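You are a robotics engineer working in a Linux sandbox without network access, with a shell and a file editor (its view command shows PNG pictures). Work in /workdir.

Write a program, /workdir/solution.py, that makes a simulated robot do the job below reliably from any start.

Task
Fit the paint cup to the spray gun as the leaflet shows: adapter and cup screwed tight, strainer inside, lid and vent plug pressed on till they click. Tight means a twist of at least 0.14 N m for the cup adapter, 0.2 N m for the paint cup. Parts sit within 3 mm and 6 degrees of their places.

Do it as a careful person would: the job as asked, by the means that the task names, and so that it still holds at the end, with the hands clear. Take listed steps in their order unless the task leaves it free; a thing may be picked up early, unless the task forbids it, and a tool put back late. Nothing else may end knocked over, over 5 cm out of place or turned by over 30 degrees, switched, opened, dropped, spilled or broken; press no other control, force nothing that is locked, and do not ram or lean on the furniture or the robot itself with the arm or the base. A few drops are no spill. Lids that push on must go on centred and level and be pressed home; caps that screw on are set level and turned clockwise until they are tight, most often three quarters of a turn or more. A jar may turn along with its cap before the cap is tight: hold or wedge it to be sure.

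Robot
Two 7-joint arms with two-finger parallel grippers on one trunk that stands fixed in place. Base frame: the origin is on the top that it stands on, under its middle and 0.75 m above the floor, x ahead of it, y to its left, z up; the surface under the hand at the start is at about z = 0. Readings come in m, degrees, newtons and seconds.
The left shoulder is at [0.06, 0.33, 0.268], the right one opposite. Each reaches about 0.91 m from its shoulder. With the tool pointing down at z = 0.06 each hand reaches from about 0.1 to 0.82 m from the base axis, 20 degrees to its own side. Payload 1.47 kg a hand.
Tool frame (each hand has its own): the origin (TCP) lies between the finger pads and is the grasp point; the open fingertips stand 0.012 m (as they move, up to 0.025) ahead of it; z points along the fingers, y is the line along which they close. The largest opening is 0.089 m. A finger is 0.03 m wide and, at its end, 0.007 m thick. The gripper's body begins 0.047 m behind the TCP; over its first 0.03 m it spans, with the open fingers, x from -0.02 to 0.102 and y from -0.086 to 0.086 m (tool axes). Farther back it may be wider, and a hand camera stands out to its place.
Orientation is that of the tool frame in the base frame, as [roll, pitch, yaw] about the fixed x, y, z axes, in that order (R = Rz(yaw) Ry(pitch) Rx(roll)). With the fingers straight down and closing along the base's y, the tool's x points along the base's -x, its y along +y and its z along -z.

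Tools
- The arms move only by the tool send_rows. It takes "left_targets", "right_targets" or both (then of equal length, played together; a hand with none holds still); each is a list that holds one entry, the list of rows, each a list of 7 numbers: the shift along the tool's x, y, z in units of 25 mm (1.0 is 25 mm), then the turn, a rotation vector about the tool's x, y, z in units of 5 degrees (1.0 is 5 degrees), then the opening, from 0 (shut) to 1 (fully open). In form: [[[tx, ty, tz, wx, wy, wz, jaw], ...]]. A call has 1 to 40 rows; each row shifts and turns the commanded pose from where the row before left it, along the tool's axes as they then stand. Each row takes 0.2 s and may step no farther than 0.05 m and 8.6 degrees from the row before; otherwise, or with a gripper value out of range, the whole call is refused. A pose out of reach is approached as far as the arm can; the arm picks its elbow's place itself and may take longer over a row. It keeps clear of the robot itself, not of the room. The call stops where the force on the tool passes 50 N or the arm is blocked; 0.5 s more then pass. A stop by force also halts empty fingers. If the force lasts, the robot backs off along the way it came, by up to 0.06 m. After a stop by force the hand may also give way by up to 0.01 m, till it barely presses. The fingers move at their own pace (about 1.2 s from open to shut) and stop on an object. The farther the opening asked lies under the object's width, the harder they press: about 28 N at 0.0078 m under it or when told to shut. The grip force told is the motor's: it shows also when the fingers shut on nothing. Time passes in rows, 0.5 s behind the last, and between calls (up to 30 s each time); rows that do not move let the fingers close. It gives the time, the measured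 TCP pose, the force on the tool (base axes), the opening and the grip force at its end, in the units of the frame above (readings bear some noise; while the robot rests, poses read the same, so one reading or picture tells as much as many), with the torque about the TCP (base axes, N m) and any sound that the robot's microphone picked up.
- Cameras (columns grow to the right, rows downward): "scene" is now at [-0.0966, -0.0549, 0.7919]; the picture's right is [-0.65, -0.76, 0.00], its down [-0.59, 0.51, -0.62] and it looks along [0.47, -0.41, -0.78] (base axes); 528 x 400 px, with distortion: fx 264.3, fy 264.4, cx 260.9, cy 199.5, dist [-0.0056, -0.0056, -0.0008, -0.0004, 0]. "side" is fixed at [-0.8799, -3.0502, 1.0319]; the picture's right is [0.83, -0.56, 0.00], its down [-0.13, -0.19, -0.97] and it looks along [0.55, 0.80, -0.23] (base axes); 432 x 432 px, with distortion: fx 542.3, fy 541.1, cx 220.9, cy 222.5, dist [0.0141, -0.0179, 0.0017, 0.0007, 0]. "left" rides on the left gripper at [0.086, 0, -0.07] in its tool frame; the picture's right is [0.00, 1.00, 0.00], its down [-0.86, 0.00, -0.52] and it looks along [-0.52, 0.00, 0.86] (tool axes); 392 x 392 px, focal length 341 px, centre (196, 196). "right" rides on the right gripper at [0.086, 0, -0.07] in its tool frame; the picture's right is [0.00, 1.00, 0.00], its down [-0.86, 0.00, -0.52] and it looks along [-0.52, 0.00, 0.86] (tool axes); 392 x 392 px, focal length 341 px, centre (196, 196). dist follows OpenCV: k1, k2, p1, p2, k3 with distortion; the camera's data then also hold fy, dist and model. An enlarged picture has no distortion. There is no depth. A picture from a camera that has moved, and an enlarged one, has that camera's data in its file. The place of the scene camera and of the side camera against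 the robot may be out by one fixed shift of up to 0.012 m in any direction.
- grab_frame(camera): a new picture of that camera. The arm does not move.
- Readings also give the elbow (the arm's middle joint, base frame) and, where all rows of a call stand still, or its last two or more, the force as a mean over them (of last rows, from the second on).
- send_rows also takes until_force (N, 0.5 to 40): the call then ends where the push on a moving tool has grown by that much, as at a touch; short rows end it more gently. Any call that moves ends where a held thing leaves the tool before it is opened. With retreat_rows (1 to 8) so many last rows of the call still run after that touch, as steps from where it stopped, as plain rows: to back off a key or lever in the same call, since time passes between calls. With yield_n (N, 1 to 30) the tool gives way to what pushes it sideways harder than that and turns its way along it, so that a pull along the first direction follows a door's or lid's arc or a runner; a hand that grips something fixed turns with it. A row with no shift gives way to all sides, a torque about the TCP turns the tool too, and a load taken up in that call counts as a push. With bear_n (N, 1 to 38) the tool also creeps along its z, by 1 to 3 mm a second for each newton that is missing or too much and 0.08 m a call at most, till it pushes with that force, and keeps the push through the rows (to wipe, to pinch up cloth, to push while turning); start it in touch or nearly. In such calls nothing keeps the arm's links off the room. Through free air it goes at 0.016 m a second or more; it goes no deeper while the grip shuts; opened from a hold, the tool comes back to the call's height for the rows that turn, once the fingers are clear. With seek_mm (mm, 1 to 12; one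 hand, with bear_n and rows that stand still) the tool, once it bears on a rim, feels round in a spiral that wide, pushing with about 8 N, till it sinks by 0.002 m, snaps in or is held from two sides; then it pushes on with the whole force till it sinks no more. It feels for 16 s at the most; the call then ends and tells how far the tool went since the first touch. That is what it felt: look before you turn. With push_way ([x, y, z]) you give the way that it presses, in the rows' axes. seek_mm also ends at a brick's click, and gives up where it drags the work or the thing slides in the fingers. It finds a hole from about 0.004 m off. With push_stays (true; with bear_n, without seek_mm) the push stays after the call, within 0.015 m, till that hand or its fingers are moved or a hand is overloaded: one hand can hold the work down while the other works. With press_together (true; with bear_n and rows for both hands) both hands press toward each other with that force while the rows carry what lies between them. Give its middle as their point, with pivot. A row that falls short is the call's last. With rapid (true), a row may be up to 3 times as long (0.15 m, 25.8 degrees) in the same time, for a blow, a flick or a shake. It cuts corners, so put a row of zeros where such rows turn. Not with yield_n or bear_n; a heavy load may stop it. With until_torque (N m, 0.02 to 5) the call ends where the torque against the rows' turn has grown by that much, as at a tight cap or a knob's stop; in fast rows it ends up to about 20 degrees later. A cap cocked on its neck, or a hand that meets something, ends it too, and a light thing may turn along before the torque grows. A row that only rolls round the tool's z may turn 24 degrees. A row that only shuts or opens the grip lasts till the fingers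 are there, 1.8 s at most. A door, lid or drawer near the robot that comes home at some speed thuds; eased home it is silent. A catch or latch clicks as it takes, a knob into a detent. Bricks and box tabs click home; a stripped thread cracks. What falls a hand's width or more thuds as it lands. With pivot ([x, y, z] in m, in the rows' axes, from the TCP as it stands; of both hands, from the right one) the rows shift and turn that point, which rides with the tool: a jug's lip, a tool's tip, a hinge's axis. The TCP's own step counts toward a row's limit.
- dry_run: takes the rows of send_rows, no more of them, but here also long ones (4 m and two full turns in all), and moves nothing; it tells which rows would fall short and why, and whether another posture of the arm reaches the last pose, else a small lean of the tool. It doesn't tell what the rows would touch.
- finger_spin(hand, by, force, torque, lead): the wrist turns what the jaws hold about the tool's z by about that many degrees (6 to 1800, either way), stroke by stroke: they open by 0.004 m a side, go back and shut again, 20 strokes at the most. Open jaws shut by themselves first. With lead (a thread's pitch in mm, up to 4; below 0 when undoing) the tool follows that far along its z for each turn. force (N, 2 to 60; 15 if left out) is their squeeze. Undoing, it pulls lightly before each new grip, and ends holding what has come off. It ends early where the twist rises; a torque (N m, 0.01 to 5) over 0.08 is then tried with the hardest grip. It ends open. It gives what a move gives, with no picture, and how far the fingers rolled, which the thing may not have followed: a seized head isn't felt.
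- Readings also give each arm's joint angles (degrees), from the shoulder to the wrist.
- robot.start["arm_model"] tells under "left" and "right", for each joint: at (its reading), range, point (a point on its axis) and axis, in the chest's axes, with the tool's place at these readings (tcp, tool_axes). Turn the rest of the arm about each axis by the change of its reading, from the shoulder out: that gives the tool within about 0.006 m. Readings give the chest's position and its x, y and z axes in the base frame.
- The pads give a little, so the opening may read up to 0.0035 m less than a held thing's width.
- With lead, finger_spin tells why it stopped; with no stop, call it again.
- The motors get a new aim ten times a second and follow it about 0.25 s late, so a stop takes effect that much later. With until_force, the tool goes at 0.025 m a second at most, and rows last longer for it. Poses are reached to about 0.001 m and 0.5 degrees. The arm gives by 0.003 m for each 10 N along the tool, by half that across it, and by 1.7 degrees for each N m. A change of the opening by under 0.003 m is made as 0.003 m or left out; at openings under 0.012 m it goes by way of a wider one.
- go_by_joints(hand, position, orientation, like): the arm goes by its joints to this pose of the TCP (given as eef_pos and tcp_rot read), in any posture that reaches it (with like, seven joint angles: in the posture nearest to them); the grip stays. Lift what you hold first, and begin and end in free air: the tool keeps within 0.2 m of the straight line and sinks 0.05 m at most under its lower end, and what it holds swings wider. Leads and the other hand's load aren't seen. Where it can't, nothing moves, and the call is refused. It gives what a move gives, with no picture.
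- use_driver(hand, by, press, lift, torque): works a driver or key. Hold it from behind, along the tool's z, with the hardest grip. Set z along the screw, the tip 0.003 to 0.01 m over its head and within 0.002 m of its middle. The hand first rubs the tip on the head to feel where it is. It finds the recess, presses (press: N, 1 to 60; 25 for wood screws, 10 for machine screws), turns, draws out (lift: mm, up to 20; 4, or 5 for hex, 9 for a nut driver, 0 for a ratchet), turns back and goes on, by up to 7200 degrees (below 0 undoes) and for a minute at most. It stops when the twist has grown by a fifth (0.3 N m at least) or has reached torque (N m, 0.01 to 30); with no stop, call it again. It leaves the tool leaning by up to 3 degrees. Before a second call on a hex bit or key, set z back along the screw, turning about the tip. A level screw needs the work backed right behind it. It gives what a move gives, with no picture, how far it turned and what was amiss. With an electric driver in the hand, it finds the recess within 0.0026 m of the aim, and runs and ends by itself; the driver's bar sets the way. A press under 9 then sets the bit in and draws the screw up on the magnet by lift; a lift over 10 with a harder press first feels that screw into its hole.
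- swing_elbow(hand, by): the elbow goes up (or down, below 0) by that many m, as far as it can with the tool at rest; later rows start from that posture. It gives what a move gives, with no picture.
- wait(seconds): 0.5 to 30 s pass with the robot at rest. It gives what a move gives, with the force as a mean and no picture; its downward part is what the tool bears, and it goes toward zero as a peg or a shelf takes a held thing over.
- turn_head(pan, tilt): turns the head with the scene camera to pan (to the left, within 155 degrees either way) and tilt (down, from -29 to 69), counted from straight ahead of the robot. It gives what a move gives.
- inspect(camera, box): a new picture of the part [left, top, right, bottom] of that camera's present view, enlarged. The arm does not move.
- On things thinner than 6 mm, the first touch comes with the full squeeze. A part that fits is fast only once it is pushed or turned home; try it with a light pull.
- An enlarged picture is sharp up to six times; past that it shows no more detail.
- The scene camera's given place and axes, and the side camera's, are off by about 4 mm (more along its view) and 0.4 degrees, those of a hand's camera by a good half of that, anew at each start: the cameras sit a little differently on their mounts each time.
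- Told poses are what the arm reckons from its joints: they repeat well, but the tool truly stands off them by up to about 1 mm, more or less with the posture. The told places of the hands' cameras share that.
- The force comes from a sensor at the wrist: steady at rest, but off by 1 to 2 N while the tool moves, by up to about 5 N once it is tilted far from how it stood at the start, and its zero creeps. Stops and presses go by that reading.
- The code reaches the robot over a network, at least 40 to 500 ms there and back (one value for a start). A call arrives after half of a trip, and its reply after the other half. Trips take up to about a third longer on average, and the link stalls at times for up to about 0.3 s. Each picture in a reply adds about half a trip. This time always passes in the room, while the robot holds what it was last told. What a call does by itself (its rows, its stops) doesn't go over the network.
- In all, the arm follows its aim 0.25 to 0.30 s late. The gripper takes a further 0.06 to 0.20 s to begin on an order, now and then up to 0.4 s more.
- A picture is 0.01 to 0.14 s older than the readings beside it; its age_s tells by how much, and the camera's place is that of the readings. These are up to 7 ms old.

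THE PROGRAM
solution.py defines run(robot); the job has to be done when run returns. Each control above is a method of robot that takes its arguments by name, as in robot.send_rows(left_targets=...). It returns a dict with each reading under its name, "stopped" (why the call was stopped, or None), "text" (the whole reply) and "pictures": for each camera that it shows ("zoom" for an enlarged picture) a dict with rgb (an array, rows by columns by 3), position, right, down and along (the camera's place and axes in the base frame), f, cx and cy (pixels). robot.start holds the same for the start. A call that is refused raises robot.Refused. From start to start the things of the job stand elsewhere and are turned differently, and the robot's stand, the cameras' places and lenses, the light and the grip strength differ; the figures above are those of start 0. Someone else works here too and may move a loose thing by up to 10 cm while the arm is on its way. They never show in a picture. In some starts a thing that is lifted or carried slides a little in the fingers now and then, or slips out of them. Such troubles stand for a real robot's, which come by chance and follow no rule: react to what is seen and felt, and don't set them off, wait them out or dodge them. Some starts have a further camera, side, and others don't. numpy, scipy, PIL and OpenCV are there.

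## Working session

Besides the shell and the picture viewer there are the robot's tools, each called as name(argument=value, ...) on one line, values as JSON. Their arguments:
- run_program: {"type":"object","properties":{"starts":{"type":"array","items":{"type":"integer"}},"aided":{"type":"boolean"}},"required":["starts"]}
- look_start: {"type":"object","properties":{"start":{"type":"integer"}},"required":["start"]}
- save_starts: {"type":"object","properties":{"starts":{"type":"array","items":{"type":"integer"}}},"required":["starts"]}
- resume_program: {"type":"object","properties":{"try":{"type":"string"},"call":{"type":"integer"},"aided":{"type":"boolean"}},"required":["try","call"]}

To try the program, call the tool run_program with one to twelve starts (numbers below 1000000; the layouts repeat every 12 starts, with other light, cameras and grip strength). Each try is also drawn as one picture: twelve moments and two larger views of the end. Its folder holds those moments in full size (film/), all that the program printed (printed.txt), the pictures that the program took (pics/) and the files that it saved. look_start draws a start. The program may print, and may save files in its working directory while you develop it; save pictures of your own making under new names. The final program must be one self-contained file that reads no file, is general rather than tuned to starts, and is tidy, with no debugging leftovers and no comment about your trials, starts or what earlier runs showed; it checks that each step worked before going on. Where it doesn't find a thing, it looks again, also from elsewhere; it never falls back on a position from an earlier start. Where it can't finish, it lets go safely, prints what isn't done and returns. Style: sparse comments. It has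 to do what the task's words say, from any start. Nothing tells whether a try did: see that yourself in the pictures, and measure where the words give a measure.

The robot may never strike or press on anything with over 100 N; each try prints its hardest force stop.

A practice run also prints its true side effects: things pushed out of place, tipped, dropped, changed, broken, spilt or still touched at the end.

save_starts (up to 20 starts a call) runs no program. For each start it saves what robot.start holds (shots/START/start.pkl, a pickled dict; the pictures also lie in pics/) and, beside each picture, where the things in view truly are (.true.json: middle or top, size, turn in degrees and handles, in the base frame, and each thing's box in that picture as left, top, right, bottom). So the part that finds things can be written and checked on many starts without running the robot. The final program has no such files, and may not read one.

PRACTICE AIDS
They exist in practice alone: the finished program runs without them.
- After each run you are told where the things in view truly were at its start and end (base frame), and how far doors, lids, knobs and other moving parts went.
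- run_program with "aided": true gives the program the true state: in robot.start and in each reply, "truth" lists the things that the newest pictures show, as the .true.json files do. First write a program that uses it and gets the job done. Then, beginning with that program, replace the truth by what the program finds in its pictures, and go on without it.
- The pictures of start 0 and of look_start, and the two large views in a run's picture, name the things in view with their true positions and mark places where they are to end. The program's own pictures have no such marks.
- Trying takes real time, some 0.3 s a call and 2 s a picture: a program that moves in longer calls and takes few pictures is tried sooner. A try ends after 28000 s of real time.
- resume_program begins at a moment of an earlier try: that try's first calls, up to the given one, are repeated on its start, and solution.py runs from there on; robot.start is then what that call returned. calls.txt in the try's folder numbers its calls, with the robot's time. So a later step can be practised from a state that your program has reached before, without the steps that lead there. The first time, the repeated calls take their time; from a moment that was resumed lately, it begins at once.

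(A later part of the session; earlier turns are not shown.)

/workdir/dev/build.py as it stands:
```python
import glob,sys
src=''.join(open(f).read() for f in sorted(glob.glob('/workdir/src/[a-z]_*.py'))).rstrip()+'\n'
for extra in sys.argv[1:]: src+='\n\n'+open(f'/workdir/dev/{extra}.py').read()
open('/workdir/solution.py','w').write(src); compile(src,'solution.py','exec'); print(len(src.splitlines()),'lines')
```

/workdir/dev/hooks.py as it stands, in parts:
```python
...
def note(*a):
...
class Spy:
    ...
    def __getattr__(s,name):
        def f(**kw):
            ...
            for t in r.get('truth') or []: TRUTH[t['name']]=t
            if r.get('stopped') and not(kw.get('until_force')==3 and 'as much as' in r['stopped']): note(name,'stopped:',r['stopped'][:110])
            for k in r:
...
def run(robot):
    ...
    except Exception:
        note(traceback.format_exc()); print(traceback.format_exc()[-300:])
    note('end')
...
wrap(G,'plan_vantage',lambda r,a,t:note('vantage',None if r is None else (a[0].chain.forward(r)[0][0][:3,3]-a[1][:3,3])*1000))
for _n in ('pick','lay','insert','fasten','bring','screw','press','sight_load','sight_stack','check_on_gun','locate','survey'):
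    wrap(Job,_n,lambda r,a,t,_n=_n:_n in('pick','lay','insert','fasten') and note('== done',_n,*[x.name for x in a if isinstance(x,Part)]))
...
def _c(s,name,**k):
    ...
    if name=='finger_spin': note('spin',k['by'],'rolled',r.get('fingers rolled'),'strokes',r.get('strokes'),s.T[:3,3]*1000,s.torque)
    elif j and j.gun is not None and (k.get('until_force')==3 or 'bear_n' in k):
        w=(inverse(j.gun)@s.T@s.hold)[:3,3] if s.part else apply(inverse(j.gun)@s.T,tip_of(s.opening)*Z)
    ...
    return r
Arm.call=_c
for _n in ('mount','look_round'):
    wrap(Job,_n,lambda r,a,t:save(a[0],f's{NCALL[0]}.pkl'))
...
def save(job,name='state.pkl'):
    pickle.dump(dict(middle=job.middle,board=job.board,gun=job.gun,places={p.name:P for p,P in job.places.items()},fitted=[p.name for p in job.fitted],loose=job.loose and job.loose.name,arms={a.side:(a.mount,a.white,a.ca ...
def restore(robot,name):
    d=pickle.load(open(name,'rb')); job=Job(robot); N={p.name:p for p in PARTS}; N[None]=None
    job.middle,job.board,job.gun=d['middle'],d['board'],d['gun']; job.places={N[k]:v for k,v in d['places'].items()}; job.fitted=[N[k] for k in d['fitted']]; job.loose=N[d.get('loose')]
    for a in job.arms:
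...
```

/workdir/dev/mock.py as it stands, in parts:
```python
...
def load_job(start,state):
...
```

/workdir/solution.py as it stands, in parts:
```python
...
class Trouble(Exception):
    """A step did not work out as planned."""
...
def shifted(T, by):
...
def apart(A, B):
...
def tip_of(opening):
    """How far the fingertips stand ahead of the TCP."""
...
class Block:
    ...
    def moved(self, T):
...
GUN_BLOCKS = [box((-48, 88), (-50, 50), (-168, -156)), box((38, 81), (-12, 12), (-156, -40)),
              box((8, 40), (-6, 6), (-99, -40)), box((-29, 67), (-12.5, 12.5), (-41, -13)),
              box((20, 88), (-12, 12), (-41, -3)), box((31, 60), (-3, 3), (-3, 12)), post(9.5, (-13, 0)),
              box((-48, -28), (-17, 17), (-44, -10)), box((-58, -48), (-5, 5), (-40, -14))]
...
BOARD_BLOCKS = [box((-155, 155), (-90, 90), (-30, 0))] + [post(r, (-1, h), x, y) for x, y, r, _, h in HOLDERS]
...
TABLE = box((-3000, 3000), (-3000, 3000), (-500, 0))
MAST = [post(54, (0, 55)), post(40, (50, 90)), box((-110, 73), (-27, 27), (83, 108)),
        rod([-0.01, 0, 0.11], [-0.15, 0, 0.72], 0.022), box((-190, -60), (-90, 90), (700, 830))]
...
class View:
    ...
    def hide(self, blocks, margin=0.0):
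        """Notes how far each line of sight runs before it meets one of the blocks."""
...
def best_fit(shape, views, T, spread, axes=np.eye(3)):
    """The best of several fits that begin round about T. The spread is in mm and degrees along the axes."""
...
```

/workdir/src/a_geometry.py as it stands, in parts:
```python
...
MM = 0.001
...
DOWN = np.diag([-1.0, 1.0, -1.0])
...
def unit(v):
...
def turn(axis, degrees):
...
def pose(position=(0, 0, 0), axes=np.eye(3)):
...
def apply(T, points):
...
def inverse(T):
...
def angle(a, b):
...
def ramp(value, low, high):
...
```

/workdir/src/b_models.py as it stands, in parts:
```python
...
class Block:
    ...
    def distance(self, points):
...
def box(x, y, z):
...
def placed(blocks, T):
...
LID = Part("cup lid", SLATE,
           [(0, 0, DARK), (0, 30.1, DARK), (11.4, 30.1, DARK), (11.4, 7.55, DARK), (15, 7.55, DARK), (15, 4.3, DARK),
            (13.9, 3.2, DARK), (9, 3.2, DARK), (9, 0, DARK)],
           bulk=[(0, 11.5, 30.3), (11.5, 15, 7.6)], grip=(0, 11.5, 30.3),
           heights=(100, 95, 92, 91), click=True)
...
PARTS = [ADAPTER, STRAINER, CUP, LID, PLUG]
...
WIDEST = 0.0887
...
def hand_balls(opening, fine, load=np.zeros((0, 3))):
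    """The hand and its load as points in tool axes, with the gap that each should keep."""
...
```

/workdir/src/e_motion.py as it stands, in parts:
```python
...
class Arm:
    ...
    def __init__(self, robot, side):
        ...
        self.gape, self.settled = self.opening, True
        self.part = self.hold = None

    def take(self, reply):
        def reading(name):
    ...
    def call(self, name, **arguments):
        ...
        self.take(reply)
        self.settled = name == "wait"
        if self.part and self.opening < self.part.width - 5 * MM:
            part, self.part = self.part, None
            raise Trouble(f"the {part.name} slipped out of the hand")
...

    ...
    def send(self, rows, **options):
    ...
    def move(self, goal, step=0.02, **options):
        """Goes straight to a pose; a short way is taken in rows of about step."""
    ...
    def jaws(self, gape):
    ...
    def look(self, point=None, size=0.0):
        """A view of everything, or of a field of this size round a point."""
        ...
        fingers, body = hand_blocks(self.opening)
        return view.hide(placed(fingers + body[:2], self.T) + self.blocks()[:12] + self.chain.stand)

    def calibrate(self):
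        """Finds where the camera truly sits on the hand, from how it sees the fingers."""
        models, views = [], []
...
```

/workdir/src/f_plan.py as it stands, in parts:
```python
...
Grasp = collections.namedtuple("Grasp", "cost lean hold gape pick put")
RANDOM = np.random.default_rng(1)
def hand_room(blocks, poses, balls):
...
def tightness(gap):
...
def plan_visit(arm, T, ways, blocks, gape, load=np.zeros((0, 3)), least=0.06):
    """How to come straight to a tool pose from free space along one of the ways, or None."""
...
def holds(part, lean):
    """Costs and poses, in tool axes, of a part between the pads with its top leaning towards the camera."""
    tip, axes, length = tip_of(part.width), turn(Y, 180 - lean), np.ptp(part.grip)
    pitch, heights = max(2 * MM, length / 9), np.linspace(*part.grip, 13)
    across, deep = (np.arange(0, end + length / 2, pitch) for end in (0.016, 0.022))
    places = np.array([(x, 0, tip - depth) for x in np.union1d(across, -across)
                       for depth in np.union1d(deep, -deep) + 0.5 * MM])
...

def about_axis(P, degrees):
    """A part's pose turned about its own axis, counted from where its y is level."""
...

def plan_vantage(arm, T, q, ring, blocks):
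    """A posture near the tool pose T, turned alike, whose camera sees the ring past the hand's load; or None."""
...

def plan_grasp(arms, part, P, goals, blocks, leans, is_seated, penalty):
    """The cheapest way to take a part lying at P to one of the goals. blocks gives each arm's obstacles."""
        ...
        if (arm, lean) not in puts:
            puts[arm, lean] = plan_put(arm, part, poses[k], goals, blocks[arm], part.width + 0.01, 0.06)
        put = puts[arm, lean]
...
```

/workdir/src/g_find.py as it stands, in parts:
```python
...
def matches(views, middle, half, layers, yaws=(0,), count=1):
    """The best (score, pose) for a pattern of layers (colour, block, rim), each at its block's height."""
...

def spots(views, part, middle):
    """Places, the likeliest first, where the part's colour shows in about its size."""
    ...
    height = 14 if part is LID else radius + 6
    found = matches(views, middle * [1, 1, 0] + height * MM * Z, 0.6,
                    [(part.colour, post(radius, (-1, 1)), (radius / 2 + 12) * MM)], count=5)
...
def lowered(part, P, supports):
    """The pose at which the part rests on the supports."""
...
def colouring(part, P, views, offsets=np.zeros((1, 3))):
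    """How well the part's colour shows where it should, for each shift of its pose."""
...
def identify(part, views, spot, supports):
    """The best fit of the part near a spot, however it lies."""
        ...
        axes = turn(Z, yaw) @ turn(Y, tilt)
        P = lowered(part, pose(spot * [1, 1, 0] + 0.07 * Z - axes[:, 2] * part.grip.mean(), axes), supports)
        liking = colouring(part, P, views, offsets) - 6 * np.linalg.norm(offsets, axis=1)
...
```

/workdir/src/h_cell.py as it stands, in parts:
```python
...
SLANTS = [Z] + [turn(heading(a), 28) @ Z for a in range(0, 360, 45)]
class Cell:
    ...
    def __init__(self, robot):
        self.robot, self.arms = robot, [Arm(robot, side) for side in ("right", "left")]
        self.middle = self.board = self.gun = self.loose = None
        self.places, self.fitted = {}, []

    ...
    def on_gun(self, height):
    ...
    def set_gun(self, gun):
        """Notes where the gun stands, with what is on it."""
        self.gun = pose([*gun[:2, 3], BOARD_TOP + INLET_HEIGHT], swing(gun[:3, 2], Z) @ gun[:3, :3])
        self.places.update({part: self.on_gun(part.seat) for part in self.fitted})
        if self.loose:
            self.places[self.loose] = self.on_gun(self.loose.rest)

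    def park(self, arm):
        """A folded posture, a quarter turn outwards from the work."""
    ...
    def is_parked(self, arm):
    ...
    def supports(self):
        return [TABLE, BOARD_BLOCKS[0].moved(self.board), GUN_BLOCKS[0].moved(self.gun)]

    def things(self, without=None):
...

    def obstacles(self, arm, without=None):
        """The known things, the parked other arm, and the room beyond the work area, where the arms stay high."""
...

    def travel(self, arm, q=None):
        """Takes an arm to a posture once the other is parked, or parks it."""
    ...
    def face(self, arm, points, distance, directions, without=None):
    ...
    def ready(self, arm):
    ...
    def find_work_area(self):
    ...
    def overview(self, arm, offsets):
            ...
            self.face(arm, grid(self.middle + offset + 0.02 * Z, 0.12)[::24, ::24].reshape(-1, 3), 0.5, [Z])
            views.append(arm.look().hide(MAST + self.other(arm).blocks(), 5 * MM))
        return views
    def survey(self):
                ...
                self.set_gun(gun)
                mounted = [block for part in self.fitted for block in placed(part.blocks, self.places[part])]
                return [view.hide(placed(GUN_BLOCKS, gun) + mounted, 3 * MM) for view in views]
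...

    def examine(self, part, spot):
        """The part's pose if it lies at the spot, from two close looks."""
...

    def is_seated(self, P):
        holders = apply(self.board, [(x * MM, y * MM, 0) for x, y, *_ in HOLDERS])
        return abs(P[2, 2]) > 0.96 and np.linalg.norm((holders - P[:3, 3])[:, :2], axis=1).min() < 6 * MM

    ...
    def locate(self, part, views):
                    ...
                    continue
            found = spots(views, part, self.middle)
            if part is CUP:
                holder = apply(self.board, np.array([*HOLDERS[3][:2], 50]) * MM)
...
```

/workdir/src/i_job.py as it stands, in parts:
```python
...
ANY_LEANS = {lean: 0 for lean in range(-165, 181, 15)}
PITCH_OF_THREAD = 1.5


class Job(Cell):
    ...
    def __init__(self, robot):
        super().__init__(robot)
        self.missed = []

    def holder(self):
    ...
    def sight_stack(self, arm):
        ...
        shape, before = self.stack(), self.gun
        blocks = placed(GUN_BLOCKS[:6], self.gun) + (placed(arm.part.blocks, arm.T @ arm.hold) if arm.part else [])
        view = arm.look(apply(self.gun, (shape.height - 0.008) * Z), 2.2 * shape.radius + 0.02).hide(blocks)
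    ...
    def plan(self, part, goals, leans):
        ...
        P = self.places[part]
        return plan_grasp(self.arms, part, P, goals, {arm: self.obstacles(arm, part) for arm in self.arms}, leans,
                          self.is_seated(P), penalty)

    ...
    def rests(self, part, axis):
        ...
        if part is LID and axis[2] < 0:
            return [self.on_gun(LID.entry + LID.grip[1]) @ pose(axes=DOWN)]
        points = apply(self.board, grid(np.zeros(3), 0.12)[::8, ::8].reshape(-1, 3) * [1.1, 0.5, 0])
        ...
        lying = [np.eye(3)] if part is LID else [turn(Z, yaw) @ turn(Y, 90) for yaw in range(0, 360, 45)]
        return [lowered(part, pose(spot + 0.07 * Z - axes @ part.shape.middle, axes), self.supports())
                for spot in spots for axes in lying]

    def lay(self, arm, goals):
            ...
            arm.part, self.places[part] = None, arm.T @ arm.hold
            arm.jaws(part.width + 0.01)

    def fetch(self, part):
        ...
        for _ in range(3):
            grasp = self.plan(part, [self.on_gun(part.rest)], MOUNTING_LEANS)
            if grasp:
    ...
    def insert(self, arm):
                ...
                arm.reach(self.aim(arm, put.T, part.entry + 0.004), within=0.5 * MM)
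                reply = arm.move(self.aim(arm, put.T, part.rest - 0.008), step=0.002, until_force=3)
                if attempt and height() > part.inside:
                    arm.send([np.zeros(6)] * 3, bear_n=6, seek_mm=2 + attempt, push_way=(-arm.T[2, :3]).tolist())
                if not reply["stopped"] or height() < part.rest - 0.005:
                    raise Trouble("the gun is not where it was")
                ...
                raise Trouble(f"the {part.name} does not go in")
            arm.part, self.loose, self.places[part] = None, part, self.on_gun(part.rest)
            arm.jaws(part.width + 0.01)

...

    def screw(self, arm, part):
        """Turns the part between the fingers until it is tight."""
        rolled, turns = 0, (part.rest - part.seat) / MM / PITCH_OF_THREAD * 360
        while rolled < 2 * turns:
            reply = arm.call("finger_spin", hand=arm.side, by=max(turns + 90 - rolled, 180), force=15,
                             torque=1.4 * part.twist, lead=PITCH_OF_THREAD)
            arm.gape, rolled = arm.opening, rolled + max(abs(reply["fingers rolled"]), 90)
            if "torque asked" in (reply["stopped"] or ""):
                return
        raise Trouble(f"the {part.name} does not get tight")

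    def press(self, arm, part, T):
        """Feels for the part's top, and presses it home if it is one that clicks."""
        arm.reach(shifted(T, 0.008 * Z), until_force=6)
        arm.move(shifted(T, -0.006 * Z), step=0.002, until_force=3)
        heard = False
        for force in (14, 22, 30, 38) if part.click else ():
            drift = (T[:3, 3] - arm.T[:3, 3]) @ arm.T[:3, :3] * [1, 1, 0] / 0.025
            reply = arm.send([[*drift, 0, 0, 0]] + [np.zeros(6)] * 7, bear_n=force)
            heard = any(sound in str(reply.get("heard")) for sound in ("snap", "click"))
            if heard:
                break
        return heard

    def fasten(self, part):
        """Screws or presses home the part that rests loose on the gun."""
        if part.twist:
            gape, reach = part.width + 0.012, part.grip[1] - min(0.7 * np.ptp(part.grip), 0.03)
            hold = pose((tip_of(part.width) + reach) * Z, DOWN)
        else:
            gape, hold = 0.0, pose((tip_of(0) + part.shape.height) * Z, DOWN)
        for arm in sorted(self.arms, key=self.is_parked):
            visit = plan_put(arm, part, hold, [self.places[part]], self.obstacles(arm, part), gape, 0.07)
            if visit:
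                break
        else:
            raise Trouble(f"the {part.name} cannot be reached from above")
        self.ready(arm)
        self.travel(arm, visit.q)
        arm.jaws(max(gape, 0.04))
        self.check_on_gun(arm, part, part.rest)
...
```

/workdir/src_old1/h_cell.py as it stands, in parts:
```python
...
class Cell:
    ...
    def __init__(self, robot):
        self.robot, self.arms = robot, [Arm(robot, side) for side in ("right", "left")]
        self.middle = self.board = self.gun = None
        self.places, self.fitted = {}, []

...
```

```bash
cd /workdir && python - <<'EOF'
def sub(f,a,b,n=1):
    s=open(f).read(); assert s.count(a)>=1,(f,a); open(f,'w').write(s.replace(a,b) if n==0 else s.replace(a,b,n))
f='src/f_plan.py'
sub(f,'''    pitch, heights = max(2 * MM, length / 9), np.linspace(*part.grip, 13)
    across, deep = (np.arange(0, end + length / 2, pitch) for end in (0.016, 0.022))
''','''    pitch, heights = max(2 * MM, length / 9), np.linspace(*part.grip, 13)
    across, deep = np.arange(0, 0.016 + length / 2, 1.4 * pitch), np.arange(0, 0.022 + length / 2, pitch)
''')
s=open(f).read(); a=s.index('def about_axis'); b=s.index('def plan_vantage'); c=s.index('def plan_grasp')
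s=s[:a]+'''def spun(P, spins=range(0, 360, 15)):
    """A part's pose turned about its own axis, counted from where its y is level."""
    axis = P[:3, 2]
    y = unit(np.cross(Z, axis)) if abs(axis[2]) < 0.9999 else Y - axis * axis[1]
    return np.array([pose(P[:3, 3], np.array([np.cross(y, axis), y, axis]).T @ turn(Z, spin)) for spin in spins])


def stroke_balls(shut, gape):
    """The hand, finely, both shut on a part and open round it."""
    return [np.concatenate(pair) for pair in zip(hand_balls(shut, True), hand_balls(gape, True))]


class Clearance:
    """What tightness costs at many tool poses, at the least: the points nearest at one pose are tried at all."""

    def __init__(self, blocks, poses, balls):
        self.blocks, self.poses, (self.points, self.radii) = blocks, poses, balls
        self.gaps = np.where(poses[..., 2, 2] < 0.3, 0.012, -1.0)
        self.cost, self.exact = tightness(self.gaps), set()

    def sharpen(self, index):
        """Makes the cost at one pose exact, and tells whether that was still to do."""
        if index in self.exact:
            return False
        self.exact.add(index)
        points, left = apply(self.poses[index], self.points), self.gaps > 0
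        for block in self.blocks:
            gaps = block.distance(points) - self.radii
            k = gaps.argmin()
            if gaps[k] < self.gaps[index] - 1e-6:
                nearest = self.poses[left, :3] @ np.append(self.points[k], 1)
                self.gaps[left] = np.minimum(self.gaps[left], block.distance(nearest) - self.radii[k])
        self.cost[left] = tightness(self.gaps[left])
        return True


def plan_put(arm, part, hold, goals, blocks, gape, least=0.06):
    """The best visit that brings a held part to one of the goals, or None."""
    poses = goals @ inverse(hold)
    cost = tightness(hand_room(blocks + arm.chain.stand, poses, stroke_balls(part.width, gape)))
    cost += 0.5 * (1 - ramp(hand_room(blocks, poses, hand_balls(gape, False)), -0.01, 0.03))
    cost[poses[:, 2, 2] > 0.3] = np.inf
    best = None
    for k in np.argsort(cost + RANDOM.uniform(0, 0.05, len(cost))):
        if cost[k] + 0.6 >= (best.cost if best else np.inf):
            break
        visit = plan_visit(arm, poses[k], [Z], blocks, gape, apply(hold, part.skin), least)
        if visit and (not best or visit.cost + cost[k] < best.cost):
            best = visit._replace(cost=visit.cost + cost[k])
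    return best


'''+s[b:c]+'''def grips(part, P, goals, blocks, leans):
    """Yields (cost, lean, spin, hold, tool pose) for a part at P, the cheapest first, one for each lean and spin."""
    spins = np.arange(0, 360, 10)
    table = [(cost + leans[lean], lean, hold) for lean in leans for cost, hold in zip(*holds(part, lean))]
    cost, lean, hold = (np.array(column) for column in zip(*table))
    tools = np.linalg.inv(hold)
    pick = Clearance(blocks, spun(P, spins)[:, None] @ tools, stroke_balls(part.width, part.width + 0.007))
    put = Clearance(blocks, goals[:, None] @ tools, stroke_balls(part.width, part.width + 0.01))
    cost = cost + 0.5 * np.arccos(np.clip(-pick.poses[..., 2, 2], -1, 1)) ** 2
    while True:
        total = cost + pick.cost + put.cost.min(0)
        s, h = np.unravel_index(total.argmin(), total.shape)
        if np.isinf(total[s, h]):
            return
        if not (pick.sharpen((s, h)) or put.sharpen((put.cost[:, h].argmin(), h))):
            yield total[s, h] - put.cost[:, h].min(), lean[h], spins[s], hold[h], pick.poses[s, h]
            cost[s, lean == lean[h]] = np.inf


def plan_grasp(part, P, goals, blocks, obstacles, leans, is_seated, penalty):
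    """The cheapest way to take a part at P to one of the goals, or None. Obstacles are given for each arm."""
    best, puts = None, {}
    for count, (floor, lean, spin, hold, T) in enumerate(grips(part, P, goals, blocks, leans)):
        if count > 250 or best and (floor + 1.7 > best.cost or count > 60):
            break
        wide = min(part.width + 0.014, WIDEST)
        gape = wide if hand_room(blocks, T, hand_balls(wide, True)) > 2 * MM else part.width + 0.007
        ways = [unit(Z - T[:3, 2]), Z] + [T[:3, :3] @ turn(Y, a) @ -Z for a in (0, -25, 25, -50, 50)]
        ways = [Z] if is_seated else [way for way in ways if way[2] > 0.3]
        for arm, near in obstacles.items():
            cost = floor + penalty(arm, lean, spin) + 0.2 * (gape < wide)
            if puts.get((arm, lean), True) is None or best and cost + 1.4 > best.cost:
                continue
            pick = plan_visit(arm, T, ways, near, gape, apply(hold, part.skin))
            if pick and (arm, lean) not in puts:
                puts[arm, lean] = plan_put(arm, part, hold, goals, near, part.width + 0.01)
            if pick and puts[arm, lean] and (not best or cost + pick.cost + puts[arm, lean].cost < best.cost):
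                best = Grasp(cost + pick.cost + puts[arm, lean].cost, (lean, spin), hold, gape, pick, puts[arm, lean])
    return best
'''
open(f,'w').write(s)
f='src/i_job.py'
sub(f,'''        return plan_grasp(self.arms, part, P, goals, {arm: self.obstacles(arm, part) for arm in self.arms}, leans,
                          self.is_seated(P), penalty)''','''        blocks = self.things(part) + self.beyond() + sum((arm.chain.stand for arm in self.arms), [])
        obstacles = {arm: self.obstacles(arm, part) for arm in self.arms}
        return plan_grasp(part, P, goals, blocks, obstacles, leans, self.is_seated(P), penalty)''')
sub(f,'return [self.on_gun(LID.entry + LID.grip[1]) @ pose(axes=DOWN)]','return spun(self.on_gun(LID.entry + LID.grip[1]) @ pose(axes=DOWN))')
sub(f,'''        return [lowered(part, pose(spot + 0.07 * Z - axes @ part.shape.middle, axes), self.supports())
                for spot in spots for axes in lying]''','''        return np.vstack([spun(lowered(part, pose(spot + 0.07 * Z - axes @ part.shape.middle, axes), self.supports()),
                               range(0, 360, 30 if part is LID else 180)) for spot in spots for axes in lying])''')
sub(f,'part.width + 0.01, 0.06)','part.width + 0.01)')
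sub(f,'[self.on_gun(part.rest)]','spun(self.on_gun(part.rest))',0)
sub(f,'[self.places[part]]','spun(self.places[part])')
sub(f,'''                reply = arm.move(self.aim(arm, put.T, part.rest - 0.008), step=0.002, until_force=3)
''','''                reply = arm.move(self.aim(arm, put.T, part.rest - 0.008), step=0.002, until_force=3)
                if part.rest + 1.5 * MM < height() < part.entry - MM:
                    reply = arm.move(self.aim(arm, put.T, part.rest - 0.008), step=0.002, until_force=5)
''')
f='src/h_cell.py'
s=open(f).read(); a=s.index('    def obstacles'); b=s.index('    def travel')
s=s[:a]+'''    def beyond(self):
        """The room round the work area that has not been looked at, where the arms stay high."""
        blocks = [box((255, 900), (-900, 900), (0, 140)), box((300, 900), (-900, 900), (0, 290)),
                  box((-30, 900), (320, 1500), (0, 100)), box((120, 900), (540, 1500), (0, 440)),
                  box((290, 900), (480, 1500), (0, 1200))]
        if self.gun is None:
            blocks.append(box((-900, 900), (-900, 900), (0, 190)))
        return placed(blocks, pose(self.middle * [1, 1, 0]))

    def obstacles(self, arm, without=None):
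        other = self.other(arm)
        parked = other.blocks(other.q if self.is_parked(other) else self.park(other))
        return self.things(without) + self.beyond() + parked

'''+s[b:]
open(f,'w').write(s)
sub('dev/hooks.py',"k.get('until_force')==3","k.get('until_force') in(3,5)")
sub('dev/hooks.py',"kw.get('until_force')==3","kw.get('until_force') in(3,5)")
EOF
cat > dev/t13.py <<'EOF'
exec(open('/workdir/dev/mock.py').read())
def d(r): return r and f'{r.cost:.2f} {r.pick.arm.side} lean {r.lean[0]} spin {r.lean[1]} hold {r.hold[:3,3]*1000} gape {r.gape*1000:.0f} pick {r.pick.cost:.2f} tilt {angle(r.pick.T[:3,2],-Z):.0f} {np.degrees(r.pick.q).round()} put {r.put.cost:.2f}'
for f in sys.argv[1:]:
  for run in sorted(glob.glob(f'runs/{f}*')):
    n=int(run.split('start')[1]); st=sorted(glob.glob(run+'/s*.pkl'),key=lambda s:int(s.split('/s')[-1][:-4]))[0]
    job=load_job(n,st); print('==',run)
    for part in PARTS:
        if part not in job.places: print('missing',part.name); continue
        t=time.time(); g=job.plan(part,spun(job.on_gun(part.rest)),MOUNTING_LEANS); print(part.name[-7:],round(angle(job.places[part][:3,2],Z)),d(g),f'{time.time()-t:.1f}s')
        if not g:
            t=time.time(); g=job.plan(part,job.rests(part,job.places[part][:3,2]),ANY_LEANS); print('   relay',d(g),f'{time.time()-t:.1f}s')
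        job.fitted.append(part); job.set_gun(job.gun)
EOF
python dev/t13.py 018
```

```text
== runs/018_start0
adapter 90 4.15 left lean 90 spin 170 hold [-13.2    0.    20.39] gape 32 pick 0.56 tilt 10 [ 39.  22.  38. 119. -20.  34.  95.] put 1.11 0.6s
trainer 0 2.51 right lean 0 spin 250 hold [-0.    0.   47.39] gape 25 pick 0.50 tilt 0 [-38. -49.  62. 153.  47.  65. -82.] put 1.09 1.3s
int cup 0 1.62 right lean 0 spin 250 hold [-0.    0.   78.11] gape 70 pick 0.63 tilt 0 [ 24. -57. -46. 163. -40.  69. -59.] put 0.37 0.2s
cup lid 0 4.27 right lean 0 spin 170 hold [-0.    0.   23.96] gape 75 pick 1.34 tilt 0 [  78.   39. -134.  154. -148.  -59.  109.] put 1.20 4.1s
nt plug 0 4.82 right lean -15 spin 320 hold [14.56  0.   35.04] gape 29 pick 1.87 tilt 15 [ 81. -22. -11. 165. 154. -46. 131.] put 0.91 3.7s
== runs/018_start6
adapter 1 2.27 right lean 0 spin 240 hold [-0.    0.   36.39] gape 39 pick 0.66 tilt 1 [ 27. -27.   5. 162.   3.  46. -31.] put 0.64 0.5s
trainer 0 2.15 right lean 0 spin 280 hold [-0.    0.   47.39] gape 25 pick 0.43 tilt 0 [ -59.  -48.   74.  147. -127.  -63.   58.] put 1.01 1.9s
int cup 90 1.89 right lean 60 spin 180 hold [-32.56   0.    31.61] gape 70 pick 0.42 tilt 30 [-71.  14.  46. 115. -24.  84. -20.] put 0.38 0.2s
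cup lid 0 4.80 right lean 0 spin 170 hold [-0.    0.   23.96] gape 75 pick 1.96 tilt 0 [  46.  -47.  -52.  168.  135.  -55. -136.] put 1.11 4.9s
nt plug 0 3.97 right lean 45 spin 130 hold [-23.19   0.    31.67] gape 29 pick 0.90 tilt 45 [104.  10. -14. 158. 149. -54. -12.] put 0.81 4.2s
```

```bash
cd /workdir && python - <<'EOF'
def sub(f,a,b,n=1):
    s=open(f).read(); assert s.count(a)>=1,(f,a); open(f,'w').write(s.replace(a,b) if n==0 else s.replace(a,b,n))
f='src/e_motion.py'
sub(f,'''        self.part = self.hold = None
''','''        self.part = self.hold = None
        self.clicks = 0
''')
sub(f,'''        self.settled = name == "wait"
''','''        self.settled = name == "wait"
        self.clicks += any(sound in str(reply.get("heard")) for sound in ("snap", "click"))
''')
sub(f,'''        return view.hide(placed(fingers + body[:2], self.T) + self.blocks()[:12] + self.chain.stand)''','''        return view.hide(placed(fingers + body[:2], self.T) + self.blocks()[:12] + self.chain.stand)

    def load(self):
        return placed(self.part.blocks, self.T @ self.hold) if self.part else []''')
f='src/g_find.py'
sub(f,'pose(spot * [1, 1, 0] + 0.07 * Z - axes[:, 2] * part.grip.mean(), axes)','pose(spot + 0.05 * Z - axes[:, 2] * part.grip.mean(), axes)')
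sub(f,'''def spots(views, part, middle):''','''def spots(views, part, middle, half):''')
sub(f,'matches(views, middle * [1, 1, 0] + height * MM * Z, 0.6,','matches(views, middle + height * MM * Z, half,')
f='src/h_cell.py'
sub(f,'self.middle = self.board = self.gun = self.loose = None\n        self.places, self.fitted = {}, []','self.middle = self.board = self.gun = None\n        self.places, self.heights, self.fitted = {}, {}, []')
sub(f,'''        self.places.update({part: self.on_gun(part.seat) for part in self.fitted})
        if self.loose:
            self.places[self.loose] = self.on_gun(self.loose.rest)
''','''        self.places.update({part: self.on_gun(height) for part, height in self.heights.items()})

    def set_on_gun(self, part, height):
        self.heights[part], self.places[part] = height, self.on_gun(height)
''')
sub(f,'''        return [TABLE, BOARD_BLOCKS[0].moved(self.board), GUN_BLOCKS[0].moved(self.gun)]''','''        lid = LID.blocks[:1] if LID in self.fitted else []
        return [TABLE, BOARD_BLOCKS[0].moved(self.board), GUN_BLOCKS[0].moved(self.gun)] + placed(lid, self.on_gun(LID.seat))''')
sub(f,'arm.look().hide(MAST + self.other(arm).blocks(), 5 * MM)','arm.look().hide(MAST + self.other(arm).blocks() + arm.load(), 5 * MM)')
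sub(f,'mounted = [block for part in self.fitted for','mounted = [block for part in self.heights for')
s=open(f).read(); a=s.index('    def examine'); b=s.index('    def is_seated')
s=s[:a]+'''    def close_views(self, part, spot):
        arm, views, directions = self.nearest(spot), [], SLANTS
        self.ready(arm)
        for _ in range(2):
            seen_from = self.face(arm, spot + part.width / 2 * np.array([X, Y, -X, -Y]), 0.27, directions, part)
            directions = [d for d in directions if angle(d, seen_from) > 25]
            views.append(arm.look(spot, 1.25 * max(part.shape.height, part.width) + 0.035).hide(self.things(part)))
        return views

    def examine(self, part, spot):
        """The part's pose if it lies at the spot, from two close looks; or None."""
        views = self.close_views(part, spot)
        fit = identify(part, views, spot, self.supports())
        if fit.share > 0.42 and colouring(part, fit.T, views)[0] > 0.5:
            return self.rested(part, fit.T)
        return None

    def find_on_gun(self, part):
        """Looks whether the part is on the gun, upright or not, and notes how."""
        guesses = [self.on_gun(height) for height in (part.seat, part.rest, part.entry)]
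        guesses += [self.on_gun(LID.entry + LID.grip[1]) @ pose(axes=DOWN)] if part is LID else []
        views = self.close_views(part, apply(guesses[1], part.grip.mean() * Z))
        fit = max((best_fit(part.shape, views, P, [4, 4, 4, 8, 8, 0.01]) for P in guesses), key=lambda f: f.score)
        if fit.share < 0.5 or colouring(part, fit.T, views)[0] < 0.5:
            return False
        foot = apply(inverse(self.gun), fit.T[:3, 3])
        if angle(fit.T[:3, 2], Z) < 4.5 and foot[2] < part.inside and np.hypot(*foot[:2]) < 5 * MM:
            self.set_gun(shifted(self.gun, (fit.T[:3, 3] - self.gun[:3, 3])))
            self.set_on_gun(part, np.clip(foot[2], part.seat, part.rest))
        else:
            self.places[part] = fit.T
        return True

'''+s[b:]
open(f,'w').write(s)
sub(f,'''        return abs(P[2, 2]) > 0.96 and np.linalg.norm((holders - P[:3, 3])[:, :2], axis=1).min() < 6 * MM''','''        near = np.linalg.norm((holders - P[:3, 3])[:, :2], axis=1).min() < 6 * MM
        return abs(P[2, 2]) > 0.96 and (near or P[2, 3] > 0.1)''')
sub(f,'''            found = spots(views, part, self.middle)
''','''            found = spots(views, part, self.middle * [1, 1, 0], 0.6)
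            if LID in self.fitted:
                found += spots(views, part, apply(self.places[LID], LID.grip[1] * Z), 0.03)[:1]
''')
f='src/i_job.py'
sub(f,"placed(GUN_BLOCKS[:6], self.gun) + (placed(arm.part.blocks, arm.T @ arm.hold) if arm.part else [])","placed(GUN_BLOCKS[:6], self.gun) + arm.load()")
sub(f,"            arm.part, self.loose, self.places[part] = None, part, self.on_gun(part.rest)\n","            arm.part = None\n            self.set_on_gun(part, part.rest)\n")
sub(f,"        self.missed = []\n","        self.missed, self.clicks = [], 0\n")
s=open(f).read(); a=s.index('    def screw')
s=s[:a]+'''    def screw(self, arm, part):
        """Turns the part between the fingers until it is tight."""
        rolled, due = 0, (self.heights[part] - part.seat) / MM / THREAD * 360
        while rolled < due + 720:
            reply = arm.call("finger_spin", hand=arm.side, by=max(due + 120 - rolled, 240), force=15,
                             torque=1.45 * part.twist, lead=THREAD)
            arm.gape, rolled = arm.opening, rolled + max(abs(reply["fingers rolled"]), 60)
            if "torque asked" not in (reply["stopped"] or ""):
                continue
            if rolled > due - 600:
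                return
            arm.call("finger_spin", hand=arm.side, by=-rolled - 90, force=30, lead=-THREAD)
            arm.jaws(part.width + 0.012)
            raise Trouble(f"the {part.name} jammed before it was down")
        raise Trouble(f"the {part.name} does not get tight")

    def press(self, arm, part, T):
        """Feels for the part's top, and presses it until it clicks if it is one that does."""
        arm.reach(shifted(T, 0.008 * Z), until_force=6)
        if not arm.move(shifted(T, -0.008 * Z), step=0.002, until_force=3)["stopped"] or apart(arm.T, T)[0] > 3 * MM:
            raise Trouble(f"the top of the {part.name} is not where it should be")
        for force in (14, 22, 30, 38) if part.click else ():
            drift = (T[:3, 3] - arm.T[:3, 3]) @ arm.T[:3, :3] * [1, 1, 0] / 0.025
            arm.send([[*drift, 0, 0, 0]] + [np.zeros(6)] * 7, bear_n=force)
            if self.has_clicked():
                return
        if part.click:
            arm.send([[0, 0, 0.04, 0, 0, 0]] * 3, bear_n=38)
            if not self.has_clicked():
                raise Trouble(f"the {part.name} did not click")

    def has_clicked(self):
        return sum(arm.clicks for arm in self.arms) > self.clicks

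    def fasten(self, part):
        """Screws or presses home the part that rests loose on the gun."""
        if part.twist:
            gape, reach = part.width + 0.012, part.grip[1] - min(0.7 * np.ptp(part.grip), 0.03)
            hold = pose((tip_of(part.width) + reach) * Z, DOWN)
        else:
            gape, hold = 0.0, pose((tip_of(0) + part.shape.height) * Z, DOWN)
        for arm in sorted(self.arms, key=self.is_parked):
            visit = plan_put(arm, part, hold, spun(self.places[part]), self.obstacles(arm, part), gape, 0.07)
            if visit:
                break
        else:
            raise Trouble(f"the {part.name} cannot be reached from above")
        self.ready(arm)
        self.travel(arm, visit.q)
        arm.jaws(max(gape, 0.04))
        self.check_on_gun(arm, part, self.heights[part])
        arm.jaws(gape)
        with self.visiting(visit):
            T = pose(self.places[part][:3, 3], (visit.T @ hold)[:3, :3]) @ inverse(hold)
            if part.twist:
                arm.reach(shifted(T, 0.04 * Z), within=0.7 * MM, until_force=6)
                arm.reach(T, step=0.005, until_force=6)
                self.screw(arm, part)
            else:
                self.press(arm, part, T)
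        arm.jaws(max(gape, 0.04))
        self.check_on_gun(arm, part, part.seat)
        self.set_on_gun(part, part.seat)
        self.fitted.append(part)

    # ---- the whole job

    def take_stock(self, part, may_be_on_gun):
        """Looks afresh where the gun and the loose parts are."""
        arm = self.holder()
        views = self.survey()
        if not arm:
            self.heights.pop(part, None)
            self.places.pop(part, None)
            if not (may_be_on_gun and self.find_on_gun(part)):
                self.locate(part, views)
        for later in PARTS[PARTS.index(part) + 1:]:
            if later not in self.places or colouring(later, self.places[later], views)[0] < 0.15:
                with contextlib.suppress(Trouble):
                    self.locate(later, views)

    def mount(self, part):
        """Fits one part, starting afresh from what is seen whenever a step fails."""
        self.clicks, was_held, failures = sum(arm.clicks for arm in self.arms), False, 0
        while part not in self.fitted:
            try:
                if self.holder() and failures % 2 == 0:
                    self.lay(self.holder(), self.rests(part, Z))
                if failures or part not in self.places:
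                    self.take_stock(part, was_held)
                if part not in self.heights:
                    arm = self.holder() or self.fetch(part)
                    was_held = True
                    self.insert(arm)
                self.fasten(part)
            except Trouble as trouble:
                failures += 1
                if failures == TRIES:
                    raise
                print(f"Looking again: {trouble}.")

    def withdraw(self):
        """Lays down whatever is still held, and takes the hands clear."""
        if self.holder():
            with contextlib.suppress(Trouble):
                self.lay(self.holder(), self.rests(self.holder().part, Z))
        for arm in self.arms:
            if not self.is_parked(arm):
                with contextlib.suppress(Trouble):
                    self.travel(arm)


def run(robot):
    job = Job(robot)
    try:
        job.find_work_area()
        for part in PARTS:
            job.mount(part)
        print("The adapter, strainer, cup, lid and vent plug are fitted.")
    except Trouble as trouble:
        left = ", ".join(part.name for part in PARTS if part not in job.fitted)
        print(f"Stopped, as {trouble}. Not fitted: {left}.")
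    if job.middle is not None:
        job.withdraw()
'''
s=s.replace('PITCH_OF_THREAD = 1.5','THREAD = 1.5\nTRIES = 6')
open(f,'w').write(s)
f='dev/hooks.py'
sub(f,"loose=job.loose and job.loose.name,","heights={p.name:h for p,h in job.heights.items()},")
sub(f,"job.loose=N[d.get('loose')]","job.heights={N[k]:v for k,v in d.get('heights',{}).items()}")
sub(f,"('mount','look_round')","('mount','take_stock')")
sub(f,"'locate','survey'):","'locate','survey','fetch'):")
sub(f,"        note(traceback.format_exc()); print(traceback.format_exc()[-300:])","        note(traceback.format_exc()); print('CRASH',traceback.format_exc()[-200:])")
sub('dev/t13.py',"job.fitted.append(part); job.set_gun(job.gun)","job.fitted.append(part); job.set_on_gun(part,part.seat)")
EOF
python dev/build.py hooks && python -m pyflakes solution.py 2>/dev/null | head; grep -n "loose" src/*.py
```

```text
1799 lines
src/b_models.py:172:    in, where it rests loose, and its seat.
src/c_vision.py:85:        loose = [slack * (len(views) > 1) + 1e-6] * (2 * len(views))
src/c_vision.py:86:        self.prior = np.concatenate([spread[:3], np.radians(spread[3:]), loose]) ** -2.0
src/h_cell.py:207:        """Finds a loose part in the views, or in further ones."""
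src/i_job.py:262:        """Screws or presses home the part that rests loose on the gun."""
src/i_job.py:295:        """Looks afresh where the gun and the loose parts are."""
```

run_program(starts=[0,1,4,10], aided=true)

```text
start 0: the program ran to its end; ended at 326 s after 224 calls; force stops 0; side effects: gun adapter is still touched; picture: runs/019_start0/film.png
truly, at the start (base frame, m): spray gun middle [0.27, -0.294, 0.098], turned -93.0 degrees; paint strainer middle [0.34, -0.196, 0.017], turned -16.0 degrees; cup adapter middle [0.192, -0.206, 0.021], turned 1.0 degrees; paint cup middle [0.289, -0.428, 0.05], turned -93.0 degrees; cup lid middle [0.211, -0.429, 0.016], turned 168.0 degrees; vent plug middle [0.176, -0.248, 0.02], turned -93.0 degrees; purple tape roll middle [0.511, -0.432, 0.023], turned 90.0 degrees; desk calendar middle [0.565, 0.095, 0.064], turned 94.0 degrees; webcam middle [0.351, 0.108, 0.044], turned 90.0 degrees; spray gun board middle [0.239, -0.302, 0.015], turned -93.0 degrees; spray gun leaflet middle [0.648, -0.25, 0.133], turned -90.0 degrees; computer monitor power button middle [0.491, 0.303, 0.084], slid to -0.0 (shut 0.0, open 0.004); computer mouse middle [0.465, 0.27, 0.019], turned 170.0 degrees
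truly, at the end (base frame, m): spray gun middle [0.27, -0.294, 0.098], turned -93.0 degrees; paint strainer middle [0.34, -0.196, 0.017], turned -16.0 degrees; cup adapter middle [0.234, 0.395, 0.498], turned -164.0 degrees; paint cup middle [0.289, -0.428, 0.05], turned -93.0 degrees; cup lid middle [0.211, -0.429, 0.016], turned 168.0 degrees; vent plug middle [0.176, -0.248, 0.02], turned -93.0 degrees; computer monitor middle [0.499, 0.569, 0.213], turned -80.0 degrees
truly, parts that move: computer monitor power button slides from 0 (shut) to 4 (open) mm: -0 at the start, -0 to -0 on the way, -0 at the end
Looking again: the left arm left its way (None).
Looking again: the cup adapter is not in the hand as it should be.
Looking again: there is no place to lay the cup adapter down.
Looking again: the cup adapter is not in the hand as it should be.
Looking again: there is no place to lay the cup adapter down.
Stopped, as the cup adapter is not in the hand as it should be. Not fitted: cup adapter, paint strainer, paint cup, cup lid, vent plug.

start 1: the program ran to its end; ended at 259 s after 210 calls; force stops 0; side effects: gun adapter is still touched; picture: runs/019_start1/film.png
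truly, at the start (base frame, m): spray gun middle [0.299, -0.279, 0.098], turned -93.0 degrees; cup adapter middle [0.262, -0.102, 0.013], turned 51.0 degrees; paint cup middle [0.318, -0.413, 0.05], turned -93.0 degrees; cup lid middle [0.188, -0.434, 0.013], turned 64.0 degrees; webcam middle [0.351, 0.108, 0.044], turned 90.0 degrees; purple tape roll middle [0.511, -0.432, 0.023], turned 90.0 degrees; desk calendar middle [0.565, 0.095, 0.064], turned 94.0 degrees; spray gun board middle [0.269, -0.287, 0.015], turned -93.0 degrees; spray gun leaflet middle [0.649, -0.262, 0.133], turned -90.0 degrees; portable hard drive middle [0.29, 0.24, 0.011], turned 98.0 degrees; computer mouse middle [0.465, 0.27, 0.019], turned 170.0 degrees
truly, at the end (base frame, m): spray gun middle [0.299, -0.279, 0.098], turned -93.0 degrees; paint strainer middle [0.225, -0.259, 0.025], turned 136.0 degrees; cup adapter middle [0.099, -0.511, 0.501], turned 103.0 degrees; paint cup middle [0.318, -0.413, 0.05], turned -93.0 degrees; cup lid middle [0.188, -0.434, 0.013], turned 64.0 degrees; vent plug middle [0.218, -0.301, 0.016], turned 128.0 degrees; computer monitor middle [0.5, 0.568, 0.213], turned -80.0 degrees
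Looking again: the cup adapter slipped out of the hand.
Looking again: the cup adapter is not in the hand as it should be.
Looking again: there is no place to lay the cup adapter down.
Looking again: no place to look from.
Looking again: there is no place to lay the cup adapter down.
Stopped, as no place to look from. Not fitted: cup adapter, paint strainer, paint cup, cup lid, vent plug.

start 4: the program ran to its end; ended at 953 s after 574 calls; force stops 0; side effects: none; picture: runs/019_start4/film.png
truly, at the start (base frame, m): spray gun middle [0.332, -0.289, 0.098], turned -98.0 degrees; paint strainer middle [0.224, -0.234, 0.025], turned 41.0 degrees; cup adapter middle [0.283, -0.171, 0.021], turned 147.0 degrees; paint cup middle [0.284, -0.433, 0.036], turned -92.0 degrees; cup lid middle [0.181, -0.376, 0.016], turned -34.0 degrees; vent plug middle [0.196, -0.312, 0.016], turned -48.0 degrees; webcam middle [0.351, 0.108, 0.044], turned 90.0 degrees; desk calendar middle [0.565, 0.095, 0.064], turned 94.0 degrees; spray gun leaflet middle [0.648, -0.25, 0.133], turned -90.0 degrees; spray gun board middle [0.267, -0.302, 0.015], turned -90.0 degrees
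truly, at the end (base frame, m): spray gun middle [0.332, -0.288, 0.098], turned -99.0 degrees; cup adapter middle [0.334, -0.273, 0.185], turned 134.0 degrees; paint cup middle [0.335, -0.273, 0.234], turned -79.0 degrees; cup lid middle [0.335, -0.273, 0.275], turned -17.0 degrees; vent plug middle [0.196, -0.312, 0.016], turned -103.0 degrees; computer monitor middle [0.499, 0.569, 0.213], turned -80.0 degrees
truly, parts that move: computer monitor power button slides from 0 (shut) to 4 (open) mm: -0 at the start, -0 to -0 on the way, -0 at the end
Looking again: the paint cup is not where it was.
Looking again: the right arm left its way (None).
Looking again: the vent plug cannot be taken where it lies.
Looking again: the right arm left its way (None).
Looking again: the vent plug cannot be taken where it lies.
Looking again: the vent plug cannot be taken where it lies.
Stopped, as the vent plug cannot be taken where it lies. Not fitted: vent plug.

start 10: the program ran to its end; ended at 278 s after 212 calls; force stops 0; side effects: gun adapter is still touched; picture: runs/019_start10/film.png
truly, at the start (base frame, m): spray gun middle [0.18, -0.06, 0.098], turned -90.0 degrees; paint strainer middle [0.082, 0.106, 0.006], turned -12.0 degrees; cup adapter middle [0.037, -0.139, 0.017], turned -164.0 degrees; paint cup middle [0.225, -0.307, 0.028], turned -96.0 degrees; cup lid middle [0.087, -0.23, 0.014], turned 149.0 degrees; vent plug middle [0.101, -0.032, 0.016], turned -78.0 degrees; spray gun leaflet middle [0.548, -0.05, 0.133], turned -90.0 degrees; purple tape roll middle [0.411, -0.232, 0.023], turned 90.0 degrees; desk calendar middle [0.465, 0.295, 0.064], turned 94.0 degrees; spray gun board middle [0.15, -0.07, 0.015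], turned -90.0 degrees
truly, at the end (base frame, m): spray gun middle [0.18, -0.06, 0.098], turned -90.0 degrees; paint strainer middle [0.082, 0.106, 0.006], turned -12.0 degrees; cup adapter middle [0.234, -0.394, 0.496], turned 101.0 degrees; paint cup middle [0.225, -0.307, 0.028], turned -96.0 degrees; cup lid middle [0.087, -0.23, 0.014], turned 149.0 degrees; vent plug middle [0.101, -0.032, 0.016], turned -78.0 degrees
Looking again: the cup adapter is not where it was.
Looking again: there is no place to lay the cup adapter down.
Looking again: there is no place to lay the cup adapter down.
Looking again: there is no place to lay the cup adapter down.
Looking again: there is no place to lay the cup adapter down.
Stopped, as there is no place to lay the cup adapter down. Not fitted: cup adapter, paint strainer, paint cup, cup lid, vent plug.
```

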